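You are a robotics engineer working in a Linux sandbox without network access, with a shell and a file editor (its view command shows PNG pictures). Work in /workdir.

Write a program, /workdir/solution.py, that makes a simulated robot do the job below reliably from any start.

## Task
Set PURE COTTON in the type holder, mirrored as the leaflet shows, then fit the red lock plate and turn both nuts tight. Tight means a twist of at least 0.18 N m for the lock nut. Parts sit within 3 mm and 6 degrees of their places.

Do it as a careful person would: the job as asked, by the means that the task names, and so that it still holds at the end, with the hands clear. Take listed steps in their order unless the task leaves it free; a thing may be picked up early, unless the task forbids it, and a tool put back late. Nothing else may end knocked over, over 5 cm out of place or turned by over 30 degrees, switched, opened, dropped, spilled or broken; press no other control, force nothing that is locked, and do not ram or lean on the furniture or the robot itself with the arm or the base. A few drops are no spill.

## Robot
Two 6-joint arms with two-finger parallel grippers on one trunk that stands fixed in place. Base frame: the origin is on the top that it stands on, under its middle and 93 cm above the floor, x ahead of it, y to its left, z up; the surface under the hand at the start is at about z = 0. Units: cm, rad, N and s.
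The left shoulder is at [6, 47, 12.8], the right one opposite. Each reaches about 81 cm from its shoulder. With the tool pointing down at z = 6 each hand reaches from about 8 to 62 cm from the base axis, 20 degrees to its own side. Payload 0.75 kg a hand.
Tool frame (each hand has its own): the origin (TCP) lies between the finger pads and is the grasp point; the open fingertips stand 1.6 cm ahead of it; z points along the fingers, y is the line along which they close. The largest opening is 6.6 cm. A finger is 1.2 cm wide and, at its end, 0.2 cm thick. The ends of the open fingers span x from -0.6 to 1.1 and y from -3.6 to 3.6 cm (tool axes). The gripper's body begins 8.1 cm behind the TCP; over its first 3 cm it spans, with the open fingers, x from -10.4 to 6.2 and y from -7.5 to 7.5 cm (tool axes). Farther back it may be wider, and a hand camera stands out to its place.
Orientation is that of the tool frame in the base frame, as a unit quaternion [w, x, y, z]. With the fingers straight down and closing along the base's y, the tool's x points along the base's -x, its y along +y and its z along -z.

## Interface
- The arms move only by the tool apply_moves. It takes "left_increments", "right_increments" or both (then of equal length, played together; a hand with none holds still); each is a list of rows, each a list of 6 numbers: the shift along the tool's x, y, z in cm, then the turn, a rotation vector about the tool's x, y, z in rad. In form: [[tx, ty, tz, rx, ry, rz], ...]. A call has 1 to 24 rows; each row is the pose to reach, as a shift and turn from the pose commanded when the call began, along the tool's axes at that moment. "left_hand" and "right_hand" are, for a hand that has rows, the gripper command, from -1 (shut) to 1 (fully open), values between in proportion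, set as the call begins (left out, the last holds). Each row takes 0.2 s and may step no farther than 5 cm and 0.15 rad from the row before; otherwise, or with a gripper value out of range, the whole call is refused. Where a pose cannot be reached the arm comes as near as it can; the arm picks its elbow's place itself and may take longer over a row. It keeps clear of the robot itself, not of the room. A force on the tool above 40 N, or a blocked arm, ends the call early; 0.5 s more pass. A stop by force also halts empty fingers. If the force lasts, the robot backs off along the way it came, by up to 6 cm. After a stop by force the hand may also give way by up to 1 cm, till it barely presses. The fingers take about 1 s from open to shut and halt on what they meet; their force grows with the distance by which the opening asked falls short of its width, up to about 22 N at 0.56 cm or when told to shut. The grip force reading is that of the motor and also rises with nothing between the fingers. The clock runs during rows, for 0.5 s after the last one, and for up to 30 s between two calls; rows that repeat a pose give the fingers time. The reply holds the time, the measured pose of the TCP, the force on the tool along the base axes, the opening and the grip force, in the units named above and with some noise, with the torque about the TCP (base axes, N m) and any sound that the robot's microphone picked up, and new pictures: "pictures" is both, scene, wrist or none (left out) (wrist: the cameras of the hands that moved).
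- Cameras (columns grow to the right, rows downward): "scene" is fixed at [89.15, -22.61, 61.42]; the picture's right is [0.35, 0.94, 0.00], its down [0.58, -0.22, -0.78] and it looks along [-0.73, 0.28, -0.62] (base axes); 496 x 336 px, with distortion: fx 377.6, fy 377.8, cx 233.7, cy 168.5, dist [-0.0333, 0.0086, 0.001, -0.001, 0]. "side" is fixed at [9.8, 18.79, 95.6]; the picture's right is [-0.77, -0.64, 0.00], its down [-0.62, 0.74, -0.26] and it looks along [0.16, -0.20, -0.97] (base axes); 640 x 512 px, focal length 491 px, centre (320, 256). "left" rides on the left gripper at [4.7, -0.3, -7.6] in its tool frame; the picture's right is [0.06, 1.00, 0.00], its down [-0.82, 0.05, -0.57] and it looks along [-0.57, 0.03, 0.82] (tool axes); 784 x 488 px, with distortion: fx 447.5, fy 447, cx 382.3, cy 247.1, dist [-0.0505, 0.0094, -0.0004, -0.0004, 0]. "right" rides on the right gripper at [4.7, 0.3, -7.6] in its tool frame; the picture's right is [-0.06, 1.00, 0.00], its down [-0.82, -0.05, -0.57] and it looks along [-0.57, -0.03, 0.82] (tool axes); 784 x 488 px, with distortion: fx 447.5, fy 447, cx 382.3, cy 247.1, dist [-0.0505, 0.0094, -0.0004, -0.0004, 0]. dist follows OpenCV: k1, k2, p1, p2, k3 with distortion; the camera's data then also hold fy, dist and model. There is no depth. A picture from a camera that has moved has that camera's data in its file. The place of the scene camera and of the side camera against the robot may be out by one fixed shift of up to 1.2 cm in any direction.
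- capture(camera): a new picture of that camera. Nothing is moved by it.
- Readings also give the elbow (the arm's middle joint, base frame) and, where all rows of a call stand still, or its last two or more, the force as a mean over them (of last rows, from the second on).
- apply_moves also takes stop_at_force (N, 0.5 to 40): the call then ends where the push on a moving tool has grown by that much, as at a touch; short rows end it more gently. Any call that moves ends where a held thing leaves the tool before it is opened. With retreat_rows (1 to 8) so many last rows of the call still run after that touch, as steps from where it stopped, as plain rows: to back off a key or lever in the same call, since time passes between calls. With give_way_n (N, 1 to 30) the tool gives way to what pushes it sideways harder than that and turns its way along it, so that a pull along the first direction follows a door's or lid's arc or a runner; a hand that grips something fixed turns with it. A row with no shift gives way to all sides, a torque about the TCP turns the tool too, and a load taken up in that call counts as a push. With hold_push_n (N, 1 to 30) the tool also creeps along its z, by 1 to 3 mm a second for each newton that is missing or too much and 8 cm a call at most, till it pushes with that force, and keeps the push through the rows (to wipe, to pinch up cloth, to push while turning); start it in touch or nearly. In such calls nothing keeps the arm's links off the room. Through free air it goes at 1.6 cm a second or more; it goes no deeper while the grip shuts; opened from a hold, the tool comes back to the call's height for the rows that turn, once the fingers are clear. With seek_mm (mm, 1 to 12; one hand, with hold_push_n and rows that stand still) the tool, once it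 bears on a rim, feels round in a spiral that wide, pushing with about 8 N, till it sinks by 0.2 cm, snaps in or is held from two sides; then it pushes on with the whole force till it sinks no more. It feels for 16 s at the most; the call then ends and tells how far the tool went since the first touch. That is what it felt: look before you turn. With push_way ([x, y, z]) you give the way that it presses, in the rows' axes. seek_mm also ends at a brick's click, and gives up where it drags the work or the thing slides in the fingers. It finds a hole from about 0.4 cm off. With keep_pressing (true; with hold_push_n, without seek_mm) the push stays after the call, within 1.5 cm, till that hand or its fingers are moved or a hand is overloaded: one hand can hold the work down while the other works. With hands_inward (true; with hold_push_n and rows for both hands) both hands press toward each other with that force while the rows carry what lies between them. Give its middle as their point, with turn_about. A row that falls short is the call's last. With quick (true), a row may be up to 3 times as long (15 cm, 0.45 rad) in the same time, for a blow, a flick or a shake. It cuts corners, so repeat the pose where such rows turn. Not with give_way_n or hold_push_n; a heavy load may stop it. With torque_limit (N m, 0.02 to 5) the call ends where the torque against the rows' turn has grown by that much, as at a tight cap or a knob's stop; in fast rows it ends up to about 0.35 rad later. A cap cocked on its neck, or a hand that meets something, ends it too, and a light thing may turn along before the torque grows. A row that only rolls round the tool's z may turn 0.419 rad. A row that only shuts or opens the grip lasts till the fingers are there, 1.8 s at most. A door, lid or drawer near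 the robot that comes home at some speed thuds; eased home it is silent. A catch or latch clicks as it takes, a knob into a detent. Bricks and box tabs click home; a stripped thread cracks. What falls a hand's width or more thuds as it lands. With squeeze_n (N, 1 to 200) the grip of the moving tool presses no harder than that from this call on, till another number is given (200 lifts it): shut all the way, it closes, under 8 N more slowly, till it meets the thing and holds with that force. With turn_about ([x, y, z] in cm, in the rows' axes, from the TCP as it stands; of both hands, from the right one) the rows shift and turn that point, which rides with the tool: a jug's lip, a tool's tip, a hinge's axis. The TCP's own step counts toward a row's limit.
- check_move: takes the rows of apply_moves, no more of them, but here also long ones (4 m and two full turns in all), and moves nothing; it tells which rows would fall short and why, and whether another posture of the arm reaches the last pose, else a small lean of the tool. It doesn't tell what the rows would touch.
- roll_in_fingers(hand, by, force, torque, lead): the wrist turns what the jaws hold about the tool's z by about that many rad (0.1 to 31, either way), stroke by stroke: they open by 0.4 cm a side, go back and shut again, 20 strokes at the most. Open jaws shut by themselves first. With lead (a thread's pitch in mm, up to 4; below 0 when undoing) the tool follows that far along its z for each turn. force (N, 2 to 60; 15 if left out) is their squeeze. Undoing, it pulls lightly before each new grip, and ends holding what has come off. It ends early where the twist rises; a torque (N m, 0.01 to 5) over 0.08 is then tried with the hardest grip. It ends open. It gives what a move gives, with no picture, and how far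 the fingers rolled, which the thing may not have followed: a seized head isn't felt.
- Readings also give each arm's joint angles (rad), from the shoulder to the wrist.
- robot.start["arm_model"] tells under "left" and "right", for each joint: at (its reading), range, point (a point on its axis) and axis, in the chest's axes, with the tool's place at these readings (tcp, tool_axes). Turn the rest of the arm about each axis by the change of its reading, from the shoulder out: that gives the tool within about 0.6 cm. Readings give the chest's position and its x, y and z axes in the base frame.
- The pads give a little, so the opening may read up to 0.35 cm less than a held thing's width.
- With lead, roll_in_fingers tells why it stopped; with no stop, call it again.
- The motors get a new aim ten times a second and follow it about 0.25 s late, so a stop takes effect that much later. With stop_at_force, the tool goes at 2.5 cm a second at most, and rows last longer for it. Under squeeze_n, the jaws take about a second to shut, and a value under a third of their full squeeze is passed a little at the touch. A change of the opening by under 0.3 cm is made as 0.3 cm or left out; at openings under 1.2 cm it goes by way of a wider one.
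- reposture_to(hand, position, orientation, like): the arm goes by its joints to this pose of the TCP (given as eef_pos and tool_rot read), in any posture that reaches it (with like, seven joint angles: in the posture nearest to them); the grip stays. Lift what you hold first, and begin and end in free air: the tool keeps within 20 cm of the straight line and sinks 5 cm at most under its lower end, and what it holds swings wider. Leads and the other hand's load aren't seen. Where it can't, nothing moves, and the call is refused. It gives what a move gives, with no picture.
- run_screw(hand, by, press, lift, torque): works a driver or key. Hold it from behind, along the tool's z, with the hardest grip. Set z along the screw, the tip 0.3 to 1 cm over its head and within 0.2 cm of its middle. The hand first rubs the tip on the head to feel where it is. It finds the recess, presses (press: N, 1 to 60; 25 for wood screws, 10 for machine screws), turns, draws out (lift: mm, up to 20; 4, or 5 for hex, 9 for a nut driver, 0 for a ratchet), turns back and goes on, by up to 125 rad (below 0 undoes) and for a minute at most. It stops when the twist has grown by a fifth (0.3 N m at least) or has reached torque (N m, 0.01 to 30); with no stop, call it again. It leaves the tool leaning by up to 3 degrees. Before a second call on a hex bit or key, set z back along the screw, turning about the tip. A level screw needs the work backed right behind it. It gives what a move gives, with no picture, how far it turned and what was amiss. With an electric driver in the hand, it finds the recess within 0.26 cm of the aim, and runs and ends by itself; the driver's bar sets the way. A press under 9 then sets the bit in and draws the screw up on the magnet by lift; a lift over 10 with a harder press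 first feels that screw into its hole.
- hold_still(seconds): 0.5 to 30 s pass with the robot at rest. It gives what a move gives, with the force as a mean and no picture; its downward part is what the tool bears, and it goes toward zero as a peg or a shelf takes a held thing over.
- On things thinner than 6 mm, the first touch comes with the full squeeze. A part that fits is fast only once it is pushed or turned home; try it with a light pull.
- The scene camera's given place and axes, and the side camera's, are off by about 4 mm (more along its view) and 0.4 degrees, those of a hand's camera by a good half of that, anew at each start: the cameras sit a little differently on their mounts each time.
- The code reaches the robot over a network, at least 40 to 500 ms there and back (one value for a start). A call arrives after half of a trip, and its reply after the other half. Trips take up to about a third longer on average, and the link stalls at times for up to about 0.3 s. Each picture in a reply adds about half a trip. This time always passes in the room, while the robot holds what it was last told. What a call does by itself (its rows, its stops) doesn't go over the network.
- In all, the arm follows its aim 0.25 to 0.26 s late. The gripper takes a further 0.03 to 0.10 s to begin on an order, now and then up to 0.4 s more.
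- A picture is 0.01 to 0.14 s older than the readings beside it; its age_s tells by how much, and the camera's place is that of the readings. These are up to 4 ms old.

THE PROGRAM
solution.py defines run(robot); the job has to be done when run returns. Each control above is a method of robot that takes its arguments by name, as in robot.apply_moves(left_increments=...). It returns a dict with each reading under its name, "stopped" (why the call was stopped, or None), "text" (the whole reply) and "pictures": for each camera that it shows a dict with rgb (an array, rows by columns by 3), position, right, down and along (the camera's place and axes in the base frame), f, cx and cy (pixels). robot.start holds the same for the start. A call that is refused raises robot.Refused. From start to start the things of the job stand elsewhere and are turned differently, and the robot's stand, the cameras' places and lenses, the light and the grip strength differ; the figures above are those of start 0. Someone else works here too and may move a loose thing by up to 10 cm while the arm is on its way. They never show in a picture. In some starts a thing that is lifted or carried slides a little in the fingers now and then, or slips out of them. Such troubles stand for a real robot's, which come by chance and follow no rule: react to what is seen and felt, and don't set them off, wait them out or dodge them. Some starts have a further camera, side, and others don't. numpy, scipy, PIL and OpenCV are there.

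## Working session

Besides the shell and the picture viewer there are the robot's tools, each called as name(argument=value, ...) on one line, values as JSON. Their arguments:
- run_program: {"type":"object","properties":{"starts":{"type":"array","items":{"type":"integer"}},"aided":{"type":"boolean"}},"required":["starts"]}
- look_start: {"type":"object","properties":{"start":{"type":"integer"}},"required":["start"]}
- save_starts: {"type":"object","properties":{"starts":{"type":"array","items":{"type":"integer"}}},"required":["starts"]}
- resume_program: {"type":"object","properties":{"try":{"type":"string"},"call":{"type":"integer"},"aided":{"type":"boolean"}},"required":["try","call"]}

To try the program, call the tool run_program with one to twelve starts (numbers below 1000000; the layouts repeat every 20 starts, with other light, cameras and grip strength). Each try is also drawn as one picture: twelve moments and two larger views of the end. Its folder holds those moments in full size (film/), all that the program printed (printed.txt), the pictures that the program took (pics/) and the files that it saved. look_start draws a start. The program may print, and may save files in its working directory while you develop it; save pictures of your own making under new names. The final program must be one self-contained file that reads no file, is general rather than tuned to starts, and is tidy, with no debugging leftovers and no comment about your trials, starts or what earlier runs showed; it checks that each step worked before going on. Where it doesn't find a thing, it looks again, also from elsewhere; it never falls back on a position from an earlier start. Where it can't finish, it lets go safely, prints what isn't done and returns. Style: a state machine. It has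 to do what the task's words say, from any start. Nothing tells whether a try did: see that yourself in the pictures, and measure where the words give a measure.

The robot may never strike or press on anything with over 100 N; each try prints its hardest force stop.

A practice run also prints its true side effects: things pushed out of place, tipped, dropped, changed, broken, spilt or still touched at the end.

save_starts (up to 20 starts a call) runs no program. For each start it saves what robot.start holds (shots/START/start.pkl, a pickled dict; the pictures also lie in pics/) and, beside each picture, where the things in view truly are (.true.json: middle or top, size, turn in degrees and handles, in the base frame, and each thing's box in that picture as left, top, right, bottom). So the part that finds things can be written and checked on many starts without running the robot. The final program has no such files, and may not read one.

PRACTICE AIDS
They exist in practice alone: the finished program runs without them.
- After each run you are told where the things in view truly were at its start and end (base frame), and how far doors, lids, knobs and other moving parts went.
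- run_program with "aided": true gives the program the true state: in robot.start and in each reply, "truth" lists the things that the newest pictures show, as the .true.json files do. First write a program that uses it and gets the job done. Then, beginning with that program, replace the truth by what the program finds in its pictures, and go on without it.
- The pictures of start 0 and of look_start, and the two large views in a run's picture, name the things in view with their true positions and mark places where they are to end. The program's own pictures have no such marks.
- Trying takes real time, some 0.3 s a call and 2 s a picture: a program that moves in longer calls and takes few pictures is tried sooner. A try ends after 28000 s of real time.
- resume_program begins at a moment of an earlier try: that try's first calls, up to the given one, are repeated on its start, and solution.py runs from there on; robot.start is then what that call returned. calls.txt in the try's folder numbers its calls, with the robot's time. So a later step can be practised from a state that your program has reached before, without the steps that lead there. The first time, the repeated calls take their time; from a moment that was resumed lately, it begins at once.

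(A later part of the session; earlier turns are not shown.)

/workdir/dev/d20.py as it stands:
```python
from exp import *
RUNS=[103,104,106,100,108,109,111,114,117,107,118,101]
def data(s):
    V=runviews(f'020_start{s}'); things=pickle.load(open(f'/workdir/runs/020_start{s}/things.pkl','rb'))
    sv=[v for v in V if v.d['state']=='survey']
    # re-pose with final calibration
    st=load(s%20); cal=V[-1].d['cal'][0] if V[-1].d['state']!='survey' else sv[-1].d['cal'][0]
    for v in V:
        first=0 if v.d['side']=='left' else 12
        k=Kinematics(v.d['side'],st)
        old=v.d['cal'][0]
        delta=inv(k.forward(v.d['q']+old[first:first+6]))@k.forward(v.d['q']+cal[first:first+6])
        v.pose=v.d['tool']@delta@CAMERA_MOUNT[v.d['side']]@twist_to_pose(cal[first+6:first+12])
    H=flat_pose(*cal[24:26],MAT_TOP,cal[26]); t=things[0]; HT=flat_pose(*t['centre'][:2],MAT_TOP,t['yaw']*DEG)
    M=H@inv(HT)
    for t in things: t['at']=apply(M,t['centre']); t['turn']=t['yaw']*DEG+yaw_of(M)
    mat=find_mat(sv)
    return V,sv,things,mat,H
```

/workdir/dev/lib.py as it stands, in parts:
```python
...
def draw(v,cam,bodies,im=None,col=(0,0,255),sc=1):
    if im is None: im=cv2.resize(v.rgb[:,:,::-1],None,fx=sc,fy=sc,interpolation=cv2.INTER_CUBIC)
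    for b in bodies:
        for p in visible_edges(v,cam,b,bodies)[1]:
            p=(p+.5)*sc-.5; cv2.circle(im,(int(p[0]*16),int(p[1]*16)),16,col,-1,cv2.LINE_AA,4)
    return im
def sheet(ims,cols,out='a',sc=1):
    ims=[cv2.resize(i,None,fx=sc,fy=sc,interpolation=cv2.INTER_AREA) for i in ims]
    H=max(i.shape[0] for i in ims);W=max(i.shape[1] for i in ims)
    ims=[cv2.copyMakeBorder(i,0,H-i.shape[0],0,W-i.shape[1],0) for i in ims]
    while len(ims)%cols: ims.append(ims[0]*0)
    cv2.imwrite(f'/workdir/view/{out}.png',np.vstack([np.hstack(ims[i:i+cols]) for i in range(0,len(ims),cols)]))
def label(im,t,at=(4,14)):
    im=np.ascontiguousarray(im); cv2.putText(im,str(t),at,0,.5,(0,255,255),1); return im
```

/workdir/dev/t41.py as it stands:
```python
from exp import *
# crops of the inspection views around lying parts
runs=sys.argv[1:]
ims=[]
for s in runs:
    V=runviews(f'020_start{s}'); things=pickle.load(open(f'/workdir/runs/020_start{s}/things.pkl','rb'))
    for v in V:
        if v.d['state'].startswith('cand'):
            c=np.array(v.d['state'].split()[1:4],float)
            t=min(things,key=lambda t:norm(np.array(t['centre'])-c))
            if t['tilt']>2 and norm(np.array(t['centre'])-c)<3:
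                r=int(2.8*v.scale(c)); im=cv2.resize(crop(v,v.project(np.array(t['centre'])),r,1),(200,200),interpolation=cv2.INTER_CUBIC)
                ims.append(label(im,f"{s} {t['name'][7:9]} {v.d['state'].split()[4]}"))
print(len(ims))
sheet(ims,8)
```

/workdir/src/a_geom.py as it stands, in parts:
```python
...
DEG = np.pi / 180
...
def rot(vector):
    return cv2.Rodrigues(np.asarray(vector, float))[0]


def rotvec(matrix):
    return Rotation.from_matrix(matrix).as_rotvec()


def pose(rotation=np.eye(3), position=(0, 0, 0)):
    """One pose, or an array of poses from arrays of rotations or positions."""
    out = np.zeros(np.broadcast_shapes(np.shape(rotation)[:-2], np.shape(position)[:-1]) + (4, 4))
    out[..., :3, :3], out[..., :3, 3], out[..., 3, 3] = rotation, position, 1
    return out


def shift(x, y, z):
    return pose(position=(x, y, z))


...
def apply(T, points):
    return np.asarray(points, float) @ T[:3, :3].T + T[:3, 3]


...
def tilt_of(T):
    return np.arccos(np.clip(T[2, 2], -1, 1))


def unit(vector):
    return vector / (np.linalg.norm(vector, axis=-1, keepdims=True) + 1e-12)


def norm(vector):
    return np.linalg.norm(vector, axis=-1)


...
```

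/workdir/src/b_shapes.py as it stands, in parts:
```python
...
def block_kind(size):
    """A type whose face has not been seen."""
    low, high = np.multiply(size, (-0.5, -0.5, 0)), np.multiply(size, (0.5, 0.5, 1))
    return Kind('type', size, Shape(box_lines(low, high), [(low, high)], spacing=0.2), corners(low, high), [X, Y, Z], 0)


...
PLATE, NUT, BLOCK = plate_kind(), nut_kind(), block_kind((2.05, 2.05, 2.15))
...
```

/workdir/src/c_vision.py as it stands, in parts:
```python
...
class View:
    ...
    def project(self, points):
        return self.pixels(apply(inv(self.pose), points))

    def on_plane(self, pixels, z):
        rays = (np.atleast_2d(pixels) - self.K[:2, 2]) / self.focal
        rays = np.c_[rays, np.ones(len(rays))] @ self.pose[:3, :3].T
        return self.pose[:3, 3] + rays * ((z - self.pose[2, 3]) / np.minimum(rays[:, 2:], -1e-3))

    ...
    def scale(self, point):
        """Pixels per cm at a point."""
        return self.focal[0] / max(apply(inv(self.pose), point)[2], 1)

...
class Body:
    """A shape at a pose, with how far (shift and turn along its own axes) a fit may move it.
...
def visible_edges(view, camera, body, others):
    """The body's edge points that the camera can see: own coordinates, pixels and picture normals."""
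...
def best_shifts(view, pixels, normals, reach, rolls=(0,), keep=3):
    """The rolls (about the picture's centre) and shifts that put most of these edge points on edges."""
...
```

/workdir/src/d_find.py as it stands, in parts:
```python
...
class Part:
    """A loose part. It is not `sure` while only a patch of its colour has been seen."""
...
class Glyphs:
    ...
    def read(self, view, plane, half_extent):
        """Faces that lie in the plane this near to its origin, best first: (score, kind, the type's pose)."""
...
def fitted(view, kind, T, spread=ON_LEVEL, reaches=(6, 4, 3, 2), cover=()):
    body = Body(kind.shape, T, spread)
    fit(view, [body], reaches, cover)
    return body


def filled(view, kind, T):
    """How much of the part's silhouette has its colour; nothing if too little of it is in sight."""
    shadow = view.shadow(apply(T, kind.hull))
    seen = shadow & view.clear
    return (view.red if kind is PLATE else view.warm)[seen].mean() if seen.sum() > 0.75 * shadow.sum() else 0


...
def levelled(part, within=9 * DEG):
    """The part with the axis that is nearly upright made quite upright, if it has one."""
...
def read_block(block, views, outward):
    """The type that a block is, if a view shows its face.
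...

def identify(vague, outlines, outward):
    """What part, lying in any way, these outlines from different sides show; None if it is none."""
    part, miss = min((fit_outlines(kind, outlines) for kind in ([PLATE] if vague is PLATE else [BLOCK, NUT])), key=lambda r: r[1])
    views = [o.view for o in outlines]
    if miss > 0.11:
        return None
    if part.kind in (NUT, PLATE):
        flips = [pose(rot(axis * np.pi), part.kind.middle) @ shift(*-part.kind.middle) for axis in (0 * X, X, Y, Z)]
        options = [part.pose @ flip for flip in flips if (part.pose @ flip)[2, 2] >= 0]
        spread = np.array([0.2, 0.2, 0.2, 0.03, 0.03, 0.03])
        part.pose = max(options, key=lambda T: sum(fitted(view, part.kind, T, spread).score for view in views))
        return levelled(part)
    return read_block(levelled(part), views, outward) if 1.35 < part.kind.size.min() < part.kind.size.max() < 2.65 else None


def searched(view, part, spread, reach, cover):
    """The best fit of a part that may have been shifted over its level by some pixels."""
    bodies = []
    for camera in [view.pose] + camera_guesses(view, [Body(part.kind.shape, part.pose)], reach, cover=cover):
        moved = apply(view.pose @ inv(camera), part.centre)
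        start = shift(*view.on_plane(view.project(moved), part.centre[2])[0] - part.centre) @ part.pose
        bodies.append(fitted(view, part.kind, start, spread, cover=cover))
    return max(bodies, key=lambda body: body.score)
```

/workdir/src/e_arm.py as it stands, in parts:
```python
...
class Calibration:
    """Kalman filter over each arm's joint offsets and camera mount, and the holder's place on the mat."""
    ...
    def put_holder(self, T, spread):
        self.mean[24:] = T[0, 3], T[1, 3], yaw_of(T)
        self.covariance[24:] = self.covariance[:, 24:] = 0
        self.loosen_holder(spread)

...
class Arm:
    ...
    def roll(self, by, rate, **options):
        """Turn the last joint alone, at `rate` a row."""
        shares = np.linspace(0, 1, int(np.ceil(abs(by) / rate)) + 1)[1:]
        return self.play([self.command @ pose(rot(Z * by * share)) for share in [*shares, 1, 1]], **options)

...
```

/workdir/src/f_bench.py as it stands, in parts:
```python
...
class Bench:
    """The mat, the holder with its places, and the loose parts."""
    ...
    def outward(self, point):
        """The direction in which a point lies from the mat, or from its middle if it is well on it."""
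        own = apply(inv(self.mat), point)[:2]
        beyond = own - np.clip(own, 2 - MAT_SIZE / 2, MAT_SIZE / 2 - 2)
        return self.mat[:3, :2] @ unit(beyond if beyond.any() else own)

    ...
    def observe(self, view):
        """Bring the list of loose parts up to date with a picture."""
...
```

```bash
cd /workdir; python3 - <<'EOF'
p='src/d_find.py'; s=open(p).read()
a=s.index("def identify("); b=s.index("def searched(")
s=s[:a]+'''def attitudes(most_tilt, yaws):
    """Rotations that tilt a part by up to so many degrees in all directions, in each of these yaws."""
    tilts = [rot(Z * way) @ X * tilt * DEG for tilt in range(0, most_tilt + 1, 11)
             for way in np.linspace(0, 2 * np.pi, int(33 * np.sin(tilt * DEG)) + 1, endpoint=False)]
    return [rot(tilt) @ rot(Z * yaw * DEG) for tilt in tilts for yaw in yaws]


def meeting_point(views, pixels):
    """The point nearest to the lines of sight through these pixels."""
    eyes = np.array([view.pose[:3, 3] for view in views])
    rays = unit(np.array([view.on_plane(pixel, 0)[0] for view, pixel in zip(views, pixels)]) - eyes)
    across = np.eye(3) - rays[:, :, None] * rays[:, None]
    return np.linalg.lstsq(across.sum(0), np.einsum('nij,nj->i', across, eyes), rcond=None)[0]


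def fit_in_all(views, part, rounds):
    """Move a part till it agrees with pictures from different sides; returns how well it does."""
    kind = part.kind
    for spread, reaches in [((0.25, 0.1), (7, 5, 3))] * rounds + [((0.1, 0.012), (4, 2))]:
        bodies = [fitted(view, kind, part.pose, np.repeat(spread, 3), reaches) for view in views]
        weights = [body.score ** 3 + 1e-6 for body in bodies]
        centre = meeting_point(views, [view.project(apply(body.pose, kind.middle)) for view, body in zip(views, bodies)])
        turn = np.average([rotvec(body.pose[:3, :3] @ part.pose[:3, :3].T) for body in bodies], 0, weights)
        part.pose = pose(rot(turn) @ part.pose[:3, :3], centre) @ shift(*-kind.middle)
    return np.mean([body.score * filled(view, kind, body.pose) for view, body in zip(views, bodies)])


def likely_poses(views, kind, point):
    """The attitudes and places near a point in which a part's edges best meet those of the pictures."""
    options = []
    for R in {BLOCK: attitudes(55, range(0, 90, 10)), NUT: attitudes(88, [0]), PLATE: attitudes(33, range(0, 180, 6))}[kind]:
        body = Body(kind.shape, pose(R, point) @ shift(*-kind.middle))
        edges = [visible_edges(view, view.pose, body, [])[1:] for view in views]
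        if min(len(pixels) for pixels, _ in edges) > 20:
            best = [best_shifts(view, pixels[::2], normals[::2], int((1.6 if kind is PLATE else 1.1) * view.scale(point)), keep=1)[0]
                    for view, (pixels, normals) in zip(views, edges)]
            options.append((sum(score for score, _, _ in best), R, [view.project(point) + by for view, (_, _, by) in zip(views, best)]))
    options.sort(key=lambda option: -option[0])
    return [Part(kind, pose(R, meeting_point(views, pixels)) @ shift(*-kind.middle)) for _, R, pixels in options[:10]]


def identify(views, vague, point):
    """The part, lying in any way near a point, that pictures from different sides show; None if there is none."""
    def best_of(parts, rounds):
        return max(((fit_in_all(views, part, rounds), part) for part in parts), key=lambda option: option[0], default=(0, None))

    options = []
    for kind in [PLATE] if vague is PLATE else [BLOCK, NUT]:
        score, part = best_of(likely_poses(views, kind, point), 2)
        if part and kind is BLOCK:
            middle = part.pose @ shift(*kind.middle)
            kinds = [block_kind(np.roll((width, 2.16, 2.16), k)) for width in (1.65, 1.85, 2.05) for k in range(3)]
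            score, part = best_of([Part(kind, middle @ shift(*-kind.middle)) for kind in kinds], 2)
        elif part:
            flips = [part.pose @ pose(rot(axis * np.pi), kind.middle) @ shift(*-kind.middle) for axis in (0 * X, X, Y, Z)]
            score, part = best_of([Part(kind, T) for T in flips if T[2, 2] >= 0], 1)
        options.append((score, part))
    score, part = max(options, key=lambda option: option[0])
    LAST.append(options)
    return levelled(part) if score > 0.5 else None


LAST = []


'''+s[b:]
open(p,'w').write(s)
EOF
cat > dev/t46.py <<'EOF'
from d20 import *
def desc(p): return p and f"{p.kind.name}{p.kind.size.round(2) if p.kind.name=='type' else ''}@{p.centre.round(1)}t{tilt_of(p.pose)/DEG:.0f}"
ims=[]
for s in (map(int,sys.argv[1:]) if len(sys.argv)>1 else RUNS):
    V,sv,things,mat,H=data(s)
    cal=Calibration(); cal.put_holder(H,.1); b=Bench(mat,cal)
    for v in sv: b.observe(v)
    groups={}
    for v in V:
        if v.d['state'].startswith('cand'): groups.setdefault(tuple(v.d['state'].split()[1:4]),[]).append(v)
    for c,g in groups.items():
        if len(g)<2: continue
        c=np.array(c,float); t=min(things[1:],key=lambda t:norm(t['at']-c)); vague=min(b.parts,key=lambda p:norm(p.centre-c))
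        for pair in ([g[:2],g[2:]] if len(g)==4 else [g[:2]]):
            t0=time.time(); part=identify(pair,PLATE if 'plate' in t['name'] else BLOCK,vague.centre)
            face=part and (read_block(part,g,b.outward(c)) if part.kind.name=='type' else part)
            print(s,kind(t['name']).name,t['tilt'],'%.1fs'%(time.time()-t0),[round(o[0],2) for o in LAST[-1]],desc(part),part and (part.centre-t['at']).round(2),'->',desc(face),face and face.pose[:3,2].round(1))
            for v in pair:
                im=draw(v,v.pose,[Body(face.kind.shape,face.pose)] if face else []); r=int((6 if 'plate' in t['name'] else 2.8)*v.scale(c)); x,y=v.project(t['at']).astype(int)
                im=cv2.copyMakeBorder(im,r,r,r,r,0)[y:y+2*r,x:x+2*r]; ims.append(label(cv2.resize(im,(160,160)),f"{s} {kind(t['name']).name}"))
sheet(ims,12)
EOF
cd dev; python3 t46.py
```

```text
103 T 90 2.3s [np.float64(0.94), np.float64(0.43)] type[1.65 2.16 2.16]@[18.1 24.   1. ]t0 [-0.01 -0.18 -0.1 ] -> T@[18.2 24.2  1.2]t90 [-0.9  0.4 -0. ]
103 T 90 2.4s [np.float64(0.91), np.float64(0.53)] type[1.65 2.16 2.16]@[18.2 24.1  1.1]t0 [ 0.08 -0.06  0.01] -> T@[18.2 24.1  1.1]t90 [-0.9  0.4 -0. ]
103 lock nut 43 2.4s [np.float64(0.47), np.float64(0.75)] lock nut@[19.8  6.4  1.2]t43 [0.07 0.05 0.14] -> lock nut@[19.8  6.4  1.2]t43 [-0.7  0.   0.7]
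103 lock nut 43 2.4s [np.float64(0.46), np.float64(0.76)] lock nut@[19.7  6.3  1.2]t43 [ 0.02 -0.07  0.12] -> lock nut@[19.7  6.3  1.2]t43 [-0.7 -0.   0.7]
103 T 90 2.5s [np.float64(0.94), np.float64(0.45)] type[2.16 2.16 1.65]@[ 18.1 -21.1   0.9]t0 [ 0.34 -0.18  0.12] -> T@[ 18.1 -21.3   1. ]t90 [-1.   0.1 -0. ]
103 T 90 2.4s [np.float64(0.88), np.float64(0.56)] type[2.16 2.16 1.65]@[ 18.  -21.4   1.1]t0 [ 0.2  -0.45  0.33] -> T@[ 18.  -21.3   1.1]t90 [-1.   0.1 -0. ]
104 lock plate 19 7.3s [np.float64(0.78)] lock plate@[20.5 21.9  1.5]t19 [0.23 0.14 0.16] -> lock plate@[20.5 21.9  1.5]t19 [-0.3  0.   0.9]
104 lock plate 19 7.7s [np.float64(0.88)] lock plate@[20.5 21.8  1.5]t18 [0.23 0.05 0.22] -> lock plate@[20.5 21.8  1.5]t18 [-0.3  0.   0.9]
104 R 0 2.5s [np.float64(0.51), np.float64(0.47)] type[2.16 2.16 1.65]@[36.3 17.   2.4]t24 [0.02 0.1  0.07] -> R@[36.6 17.3  2.3]t24 [-0.3 -0.3  0.9]
104 E 90 2.1s [np.float64(0.67), np.float64(0.56)] type[1.85 2.16 2.16]@[ 23.1 -25.9   1.2]t0 [0.08 0.06 0.11] -> type[1.85 2.16 2.16]@[ 23.1 -25.9   1.2]t90 [0. 1. 0.]
104 E 90 2.2s [np.float64(0.76), np.float64(0.53)] type[1.65 2.16 2.16]@[ 23.2 -25.9   1.3]t0 [0.1  0.09 0.22] -> type[1.65 2.16 2.16]@[ 23.2 -25.9   1.3]t90 [0. 1. 0.]
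106 R 0 2.3s [np.float64(0.72), np.float64(0.49)] type[1.85 2.16 2.16]@[29.4 19.   2.3]t0 [0.18 0.11 0.03] -> R@[29.3 18.9  2.3]t0 [0. 0. 1.]
106 C 0 2.1s [np.float64(0.8), np.float64(0.49)] type[2.16 1.85 2.16]@[26.3  5.7  2.4]t0 [0.17 0.19 0.1 ] -> C@[26.2  5.6  2.4]t0 [-0. -0.  1.]
106 P 90 2.1s [np.float64(0.86), np.float64(0.41)] type[2.16 2.16 1.85]@[55.9 -6.6  1.3]t0 [ 0.02 -0.06  0.37] -> type[2.16 1.85 2.16]@[55.9 -6.6  1.3]t90 [ 1.  -0.2  0. ]
106 P 90 1.8s [np.float64(0.86), np.float64(0.53)] type[2.16 2.16 1.65]@[55.8 -6.7  1.2]t0 [-0.04 -0.11  0.28] -> type[2.16 1.65 2.16]@[55.8 -6.7  1.2]t90 [ 1.  -0.2  0. ]
106 O 0 2.3s [np.float64(0.81), np.float64(0.47)] type[2.16 2.05 2.16]@[49.  -6.8  2.3]t0 [-0.02 -0.02 -0.04] -> O@[49.  -6.8  2.3]t0 [-0.  0.  1.]
106 N 90 2.3s [np.float64(0.91), np.float64(0.61)] type[2.16 1.85 2.16]@[ 18.2 -17.3   1.1]t0 [ 0.13 -0.05 -0.01] -> N@[ 18.2 -17.3   1.2]t90 [-0.9 -0.3 -0. ]
106 N 90 2.3s [np.float64(0.9), np.float64(0.6)] type[2.16 1.85 2.16]@[ 18.2 -17.3   1.2]t0 [ 0.13 -0.1   0.11] -> N@[ 18.2 -17.3   1.2]t90 [-0.9 -0.3  0. ]
100 diamond 90 2.5s [np.float64(0.94), np.float64(0.55)] type[2.16 2.05 2.16]@[20.2 21.   1.1]t0 [-0.22 -0.04 -0.02] -> diamond@[20.4 21.   0.9]t90 [0.2 1.  0. ]
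100 diamond 90 2.5s [np.float64(0.93), np.float64(0.6)] type[2.05 2.16 2.16]@[20.4 21.1  1.1]t0 [-0.05 -0.02 -0.04] -> diamond@[20.4 21.1  1. ]t90 [0.2 1.  0. ]
100 R 90 2.1s [np.float64(0.78), np.float64(0.62)] type[1.85 2.16 2.16]@[51.7  9.7  1.4]t0 [-0.31 -0.01  0.3 ] -> type[1.85 2.16 2.16]@[51.7  9.7  1.4]t90 [ 1.  -0.1 -0. ]
100 R 90 2.2s [np.float64(0.82), np.float64(0.56)] type[1.85 2.16 2.16]@[51.8  9.8  1. ]t0 [-0.23  0.08 -0.1 ] -> type[1.85 2.16 2.16]@[51.8  9.8  1. ]t90 [ 1.  -0.1  0. ]
100 C 0 2.4s [np.float64(0.68), np.float64(0.52)] type[2.16 1.65 2.16]@[17.7 -0.5  2.4]t0 [-0.07  0.1   0.07] -> C@[17.8 -0.6  2.4]t0 [ 0. -0.  1.]
108 R 0 2.4s [np.float64(0.75), np.float64(0.47)] type[2.16 1.65 2.16]@[18.  -1.3  2.4]t0 [ 0.09 -0.02  0.11] -> R@[17.9 -1.4  2.4]t0 [-0.  0.  1.]
108 C 90 2.5s [np.float64(0.91), np.float64(0.48)] type[2.16 2.16 1.85]@[13.1 -4.8  1. ]t0 [ 0.1  -0.03  0.15] -> C@[13.1 -4.9  1.2]t90 [-1.   0.2 -0. ]
108 C 90 2.5s [np.float64(0.93), np.float64(0.54)] type[2.16 2.16 1.85]@[13.2 -4.9  1.2]t0 [ 0.16 -0.13  0.28] -> C@[13.1 -4.9  1.2]t90 [-1.   0.2 -0. ]
108 U 90 2.5s [np.float64(0.89), np.float64(0.5)] type[1.85 2.16 2.16]@[ 12.9 -11.9   1.3]t0 [ 0.07 -0.07  0.22] -> U@[ 12.8 -11.9   1.2]t90 [-1.   0.2 -0. ]
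108 U 90 2.5s [np.float64(0.89), np.float64(0.68)] type[1.85 2.16 2.16]@[ 12.8 -11.8   1.3]t0 [-0.01 -0.03  0.18] -> U@[ 12.8 -11.8   1.4]t90 [-1.   0.2 -0. ]
108 N 0 2.5s [np.float64(0.86), np.float64(0.6)] type[2.16 1.85 2.16]@[ 21.5 -21.5   2.3]t0 [ 0.01  0.08 -0.04] -> N@[ 21.5 -21.6   2.3]t0 [ 0. -0.  1.]
108 diamond 90 2.6s [np.float64(0.93), np.float64(0.47)] type[2.05 2.16 2.16]@[ 13.  -23.6   1.2]t0 [ 0.12 -0.04  0.09] -> diamond@[ 13.  -23.6   1.2]t90 [-0.9  0.5 -0. ]
108 diamond 90 2.4s [np.float64(0.95), np.float64(0.58)] type[2.05 2.16 2.16]@[ 12.9 -23.6   1.2]t0 [0.07 0.02 0.06] -> diamond@[ 12.9 -23.6   1.3]t90 [-0.9  0.5  0. ]
108 O 90 2.2s [np.float64(0.86), np.float64(0.5)] type[2.16 2.05 2.16]@[ 28.4 -30.2   1. ]t0 [ 0.08 -0.03 -0.13] -> O@[ 28.3 -30.1   1. ]t90 [-0.5 -0.9 -0. ]
108 O 90 2.2s [np.float64(0.81), np.float64(0.66)] type[2.16 2.05 2.16]@[ 28.4 -30.1   1. ]t0 [ 0.09  0.04 -0.06] -> O@[ 28.4 -30.1   0.8]t90 [-0.5 -0.8 -0. ]
109 C 0 2.5s [np.float64(0.85), np.float64(0.58)] type[2.16 1.85 2.16]@[22.3 20.4  2.3]t0 [ 0.13  0.05 -0.  ] -> C@[22.2 20.4  2.3]t0 [-0. -0.  1.]
109 R 90 2.3s [np.float64(0.78), np.float64(0.59)] type[2.16 2.16 1.85]@[55.2 12.1  1.3]t0 [ 0.01 -0.2   0.44] -> type[1.85 2.16 2.16]@[55.2 12.1  1.3]t90 [ 1.   0.1 -0. ]
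109 R 90 2.2s [np.float64(0.87), np.float64(0.6)] type[2.16 2.16 1.65]@[55.2 12.3  1.4]t0 [0.02 0.01 0.49] -> type[1.65 2.16 2.16]@[55.2 12.3  1.4]t90 [ 1.   0.1 -0. ]
109 E 0 2.4s [np.float64(0.51), np.float64(0.52)] lock nut@[26.4  1.6  2.2]t87 [ 0.22 -0.09 -0.11] -> lock nut@[26.4  1.6  2.2]t87 [ 0.7 -0.7  0. ]
109 N 0 2.3s [np.float64(0.76), np.float64(0.46)] type[1.65 2.16 2.16]@[23.6 -5.9  2.3]t0 [ 0.06  0.17 -0.03] -> N@[23.5 -5.9  2.3]t0 [-0. -0.  1.]
109 P 90 2.3s [np.float64(0.93), np.float64(0.47)] type[2.16 1.65 2.16]@[18.6 -9.2  1.2]t0 [0.1  0.14 0.07] -> P@[18.6 -9.3  1.2]t90 [-1. -0. -0.]
109 P 90 2.4s [np.float64(0.94), np.float64(0.57)] type[2.16 1.65 2.16]@[18.6 -9.4  1.3]t0 [ 0.07 -0.02  0.2 ] -> P@[18.6 -9.4  1.2]t90 [-1. -0. -0.]
109 U 0 2.3s [np.float64(0.88), np.float64(0.45)] type[1.85 2.16 2.16]@[ 27.9 -15.6   2.4]t0 [0.03 0.08 0.07] -> U@[ 27.8 -15.6   2.4]t0 [-0. -0.  1.]
111 lock nut 0 2.3s [np.float64(0.43), np.float64(0.71)] lock nut@[22.  11.7  2. ]t0 [ 0.11 -0.01  0.16] -> lock nut@[22.  11.7  2. ]t0 [-0.  0.  1.]
111 N 90 2.3s [np.float64(0.87), np.float64(0.58)] type[2.16 2.16 2.05]@[ 41.5 -24.8   1. ]t0 [ 0.14  0.19 -0.01] -> N@[ 41.5 -24.8   0.9]t90 [-0.2 -1.  -0. ]
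111 N 90 2.2s [np.float64(0.89), np.float64(0.59)] type[2.16 2.16 1.85]@[ 41.5 -24.9   1.1]t0 [0.1  0.1  0.08] -> N@[ 41.5 -24.9   1.1]t90 [-0.2 -1.  -0. ]
111 U 90 2.1s [np.float64(0.77), np.float64(0.51)] type[2.16 1.85 2.16]@[ 32.9 -25.2   1.2]t0 [0.2  0.02 0.11] -> type[2.16 2.16 1.85]@[ 32.9 -25.2   1.2]t90 [-0.9  0.4  0. ]
111 U 90 2.0s [np.float64(0.66), np.float64(0.58)] type[2.16 1.85 2.16]@[ 32.9 -25.2   1.3]t0 [ 0.17 -0.03  0.16] -> U@[ 32.8 -25.2   1.4]t90 [-0.4 -0.9 -0. ]
114 R 90 2.6s [np.float64(0.78), np.float64(0.61)] type[2.16 2.16 1.85]@[31.  25.3  1.2]t0 [ 0.14 -0.08  0.3 ] -> type[1.85 2.16 2.16]@[31.  25.3  1.2]t90 [-0.5 -0.8 -0. ]
114 R 90 2.6s [np.float64(0.87), np.float64(0.52)] type[2.16 2.16 1.65]@[30.9 25.4  1.2]t0 [-0.    0.02  0.26] -> type[1.65 2.16 2.16]@[30.9 25.4  1.2]t90 [-0.5 -0.9  0. ]
114 diamond 90 2.8s [np.float64(0.93), np.float64(0.53)] type[2.16 2.16 2.05]@[19.  20.8  1.2]t0 [0.11 0.02 0.21] -> diamond@[19.1 20.9  1.2]t90 [-0.9  0.4 -0. ]
114 diamond 90 2.7s [np.float64(0.96), np.float64(0.6)] type[2.16 2.16 2.05]@[19.  20.7  1.3]t0 [ 0.08 -0.02  0.25] -> diamond@[19.  20.8  1.2]t90 [-0.9  0.4 -0. ]
114 N 90 2.2s [np.float64(0.9), np.float64(0.58)] type[2.16 2.16 1.85]@[ 40.6 -25.2   1.1]t0 [-0.08  0.12  0.07] -> N@[ 40.6 -25.2   1. ]t90 [-0.3 -0.9 -0. ]
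114 N 90 2.2s [np.float64(0.89), np.float64(0.68)] type[2.16 2.16 1.85]@[ 40.6 -25.2   1.1]t0 [-0.07  0.08  0.09] -> N@[ 40.5 -25.2   1.1]t90 [-0.3 -1.   0. ]
117 P 90 2.3s [np.float64(0.91), np.float64(0.54)] type[2.16 2.16 1.85]@[26.  25.9  1.1]t0 [ 0.12 -0.13  0.24] -> P@[26.  26.   1.1]t90 [0.3 1.  0. ]
117 P 90 2.3s [np.float64(0.92), np.float64(0.69)] type[2.16 2.16 1.65]@[25.7 26.1  1.1]t0 [-0.13 -0.01  0.24] -> P@[26.  26.   1.2]t90 [0.2 1.  0. ]
117 N 0 2.2s [np.float64(0.5), np.float64(0.45)] None None -> None None
117 T 90 2.1s [np.float64(0.63), np.float64(0.55)] type[2.16 1.85 2.16]@[ 39.1 -25.    1.4]t54 [-0.2   0.07  0.59] -> type[1.85 2.16 2.16]@[ 39.1 -25.    1.4]t126 [ 0.1 -0.8 -0.6]
117 T 90 1.9s [np.float64(0.83), np.float64(0.65)] type[2.16 2.16 1.65]@[ 39.  -25.1   1. ]t0 [-0.27 -0.    0.18] -> type[1.65 2.16 2.16]@[ 39.  -25.1   1. ]t90 [-1.  0.  0.]
117 U 90 2.1s [np.float64(0.8), np.float64(0.54)] type[2.16 1.85 2.16]@[ 33. -25.   1.]t0 [-0.19 -0.01 -0.09] -> U@[ 33. -25.   1.]t90 [-0.2 -1.   0. ]
117 U 90 1.9s [np.float64(0.77), np.float64(0.58)] type[1.85 2.16 2.16]@[ 33.1 -25.1   1.3]t0 [-0.13 -0.06  0.17] -> U@[ 33.  -25.1   1.1]t90 [-0.1 -1.   0. ]
107 R 90 2.5s [np.float64(0.81), np.float64(0.57)] type[2.16 2.16 1.85]@[14.1 17.2  0.9]t0 [0.19 0.06 0.01] -> R@[14.  17.3  0.8]t90 [-0.9 -0.5 -0. ]
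107 R 90 2.3s [np.float64(0.85), np.float64(0.59)] type[2.16 2.16 1.85]@[14.  17.3  0.8]t0 [ 0.14  0.17 -0.06] -> R@[14.  17.3  0.8]t90 [-0.9 -0.5 -0. ]
107 P 0 2.4s [np.float64(0.44), np.float64(0.41)] None None -> None None
107 diamond 0 2.4s [np.float64(0.88), np.float64(0.42)] type[2.16 2.05 2.16]@[18.4  0.7  2.3]t0 [ 0.06 -0.01 -0.01] -> diamond@[18.3  0.8  2.3]t0 [-0. -0.  1.]
107 E 90 2.2s [np.float64(0.63), np.float64(0.53)] type[2.16 1.85 2.16]@[ 30.5 -30.1   0.9]t22 [ 0.05 -0.16  0.08] -> type[2.16 1.85 2.16]@[ 30.5 -30.1   0.9]t96 [-1.  -0.1 -0.1]
107 E 90 2.0s [np.float64(0.8), np.float64(0.63)] type[2.16 2.16 1.65]@[ 30.4 -29.9   0.7]t0 [-0.07  0.05 -0.08] -> type[2.16 1.65 2.16]@[ 30.4 -29.9   0.7]t90 [-0.1  1.   0. ]
118 R 90 2.3s [np.float64(0.77), np.float64(0.48)] type[2.16 2.16 1.85]@[18.3 18.   0.9]t0 [ 0.28 -0.02  0.03] -> R@[18.3 18.2  0.8]t90 [-1.  -0.1 -0. ]
118 R 90 2.2s [np.float64(0.89), np.float64(0.58)] type[2.16 2.16 1.85]@[18.2 18.1  0.9]t0 [ 0.23  0.14 -0.02] -> R@[18.2 18.1  0.8]t90 [-1.  -0.1 -0. ]
118 T 0 2.3s [np.float64(0.83), np.float64(0.46)] type[2.16 1.65 2.16]@[29.7 14.2  2.4]t0 [0.24 0.02 0.07] -> T@[29.6 14.2  2.4]t0 [-0.  0.  1.]
118 N 0 2.4s [np.float64(0.78), np.float64(0.43)] type[1.85 2.16 2.16]@[23.3  4.2  2.4]t0 [0.06 0.   0.07] -> N@[23.3  4.2  2.4]t0 [-0.  0.  1.]
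118 P 90 2.2s [np.float64(0.87), np.float64(0.55)] type[2.16 2.16 1.65]@[18.1 -1.2  0.9]t0 [-0.03  0.06  0.03] -> P@[18.1 -1.2  0.9]t90 [-0.9 -0.5 -0. ]
118 P 90 2.3s [np.float64(0.91), np.float64(0.59)] type[2.16 2.16 1.65]@[18.2 -1.2  1. ]t0 [0.02 0.05 0.11] -> P@[18.2 -1.3  0.9]t90 [-0.9 -0.5 -0. ]
118 diamond 0 2.3s [np.float64(0.92), np.float64(0.34)] type[2.16 2.05 2.16]@[ 21.9 -15.9   2.4]t0 [-0.15  0.02  0.07] -> diamond@[ 22.  -16.    2.4]t0 [-0. -0.  1.]
101 R 90 2.1s [np.float64(0.81), np.float64(0.54)] type[2.16 2.16 1.65]@[19.   5.1  1.1]t0 [ 0.04 -0.03  0.22] -> R@[19.1  4.9  1.2]t90 [-0.9 -0.4 -0. ]
101 R 90 2.2s [np.float64(0.85), np.float64(0.59)] type[2.16 2.16 1.65]@[19.1  4.9  1.2]t0 [ 0.11 -0.18  0.33] -> R@[19.1  4.9  1.2]t90 [-0.9 -0.4 -0. ]
101 O 0 2.2s [np.float64(0.84), np.float64(0.47)] type[2.16 2.05 2.16]@[ 24.1 -16.2   2.6]t0 [-0.01 -0.11  0.31] -> O@[ 24.1 -16.2   2.6]t0 [0. 0. 1.]
```

```bash
cd /workdir/dev; python3 t41.py 107 117 114 111 109
```

```text
48
```

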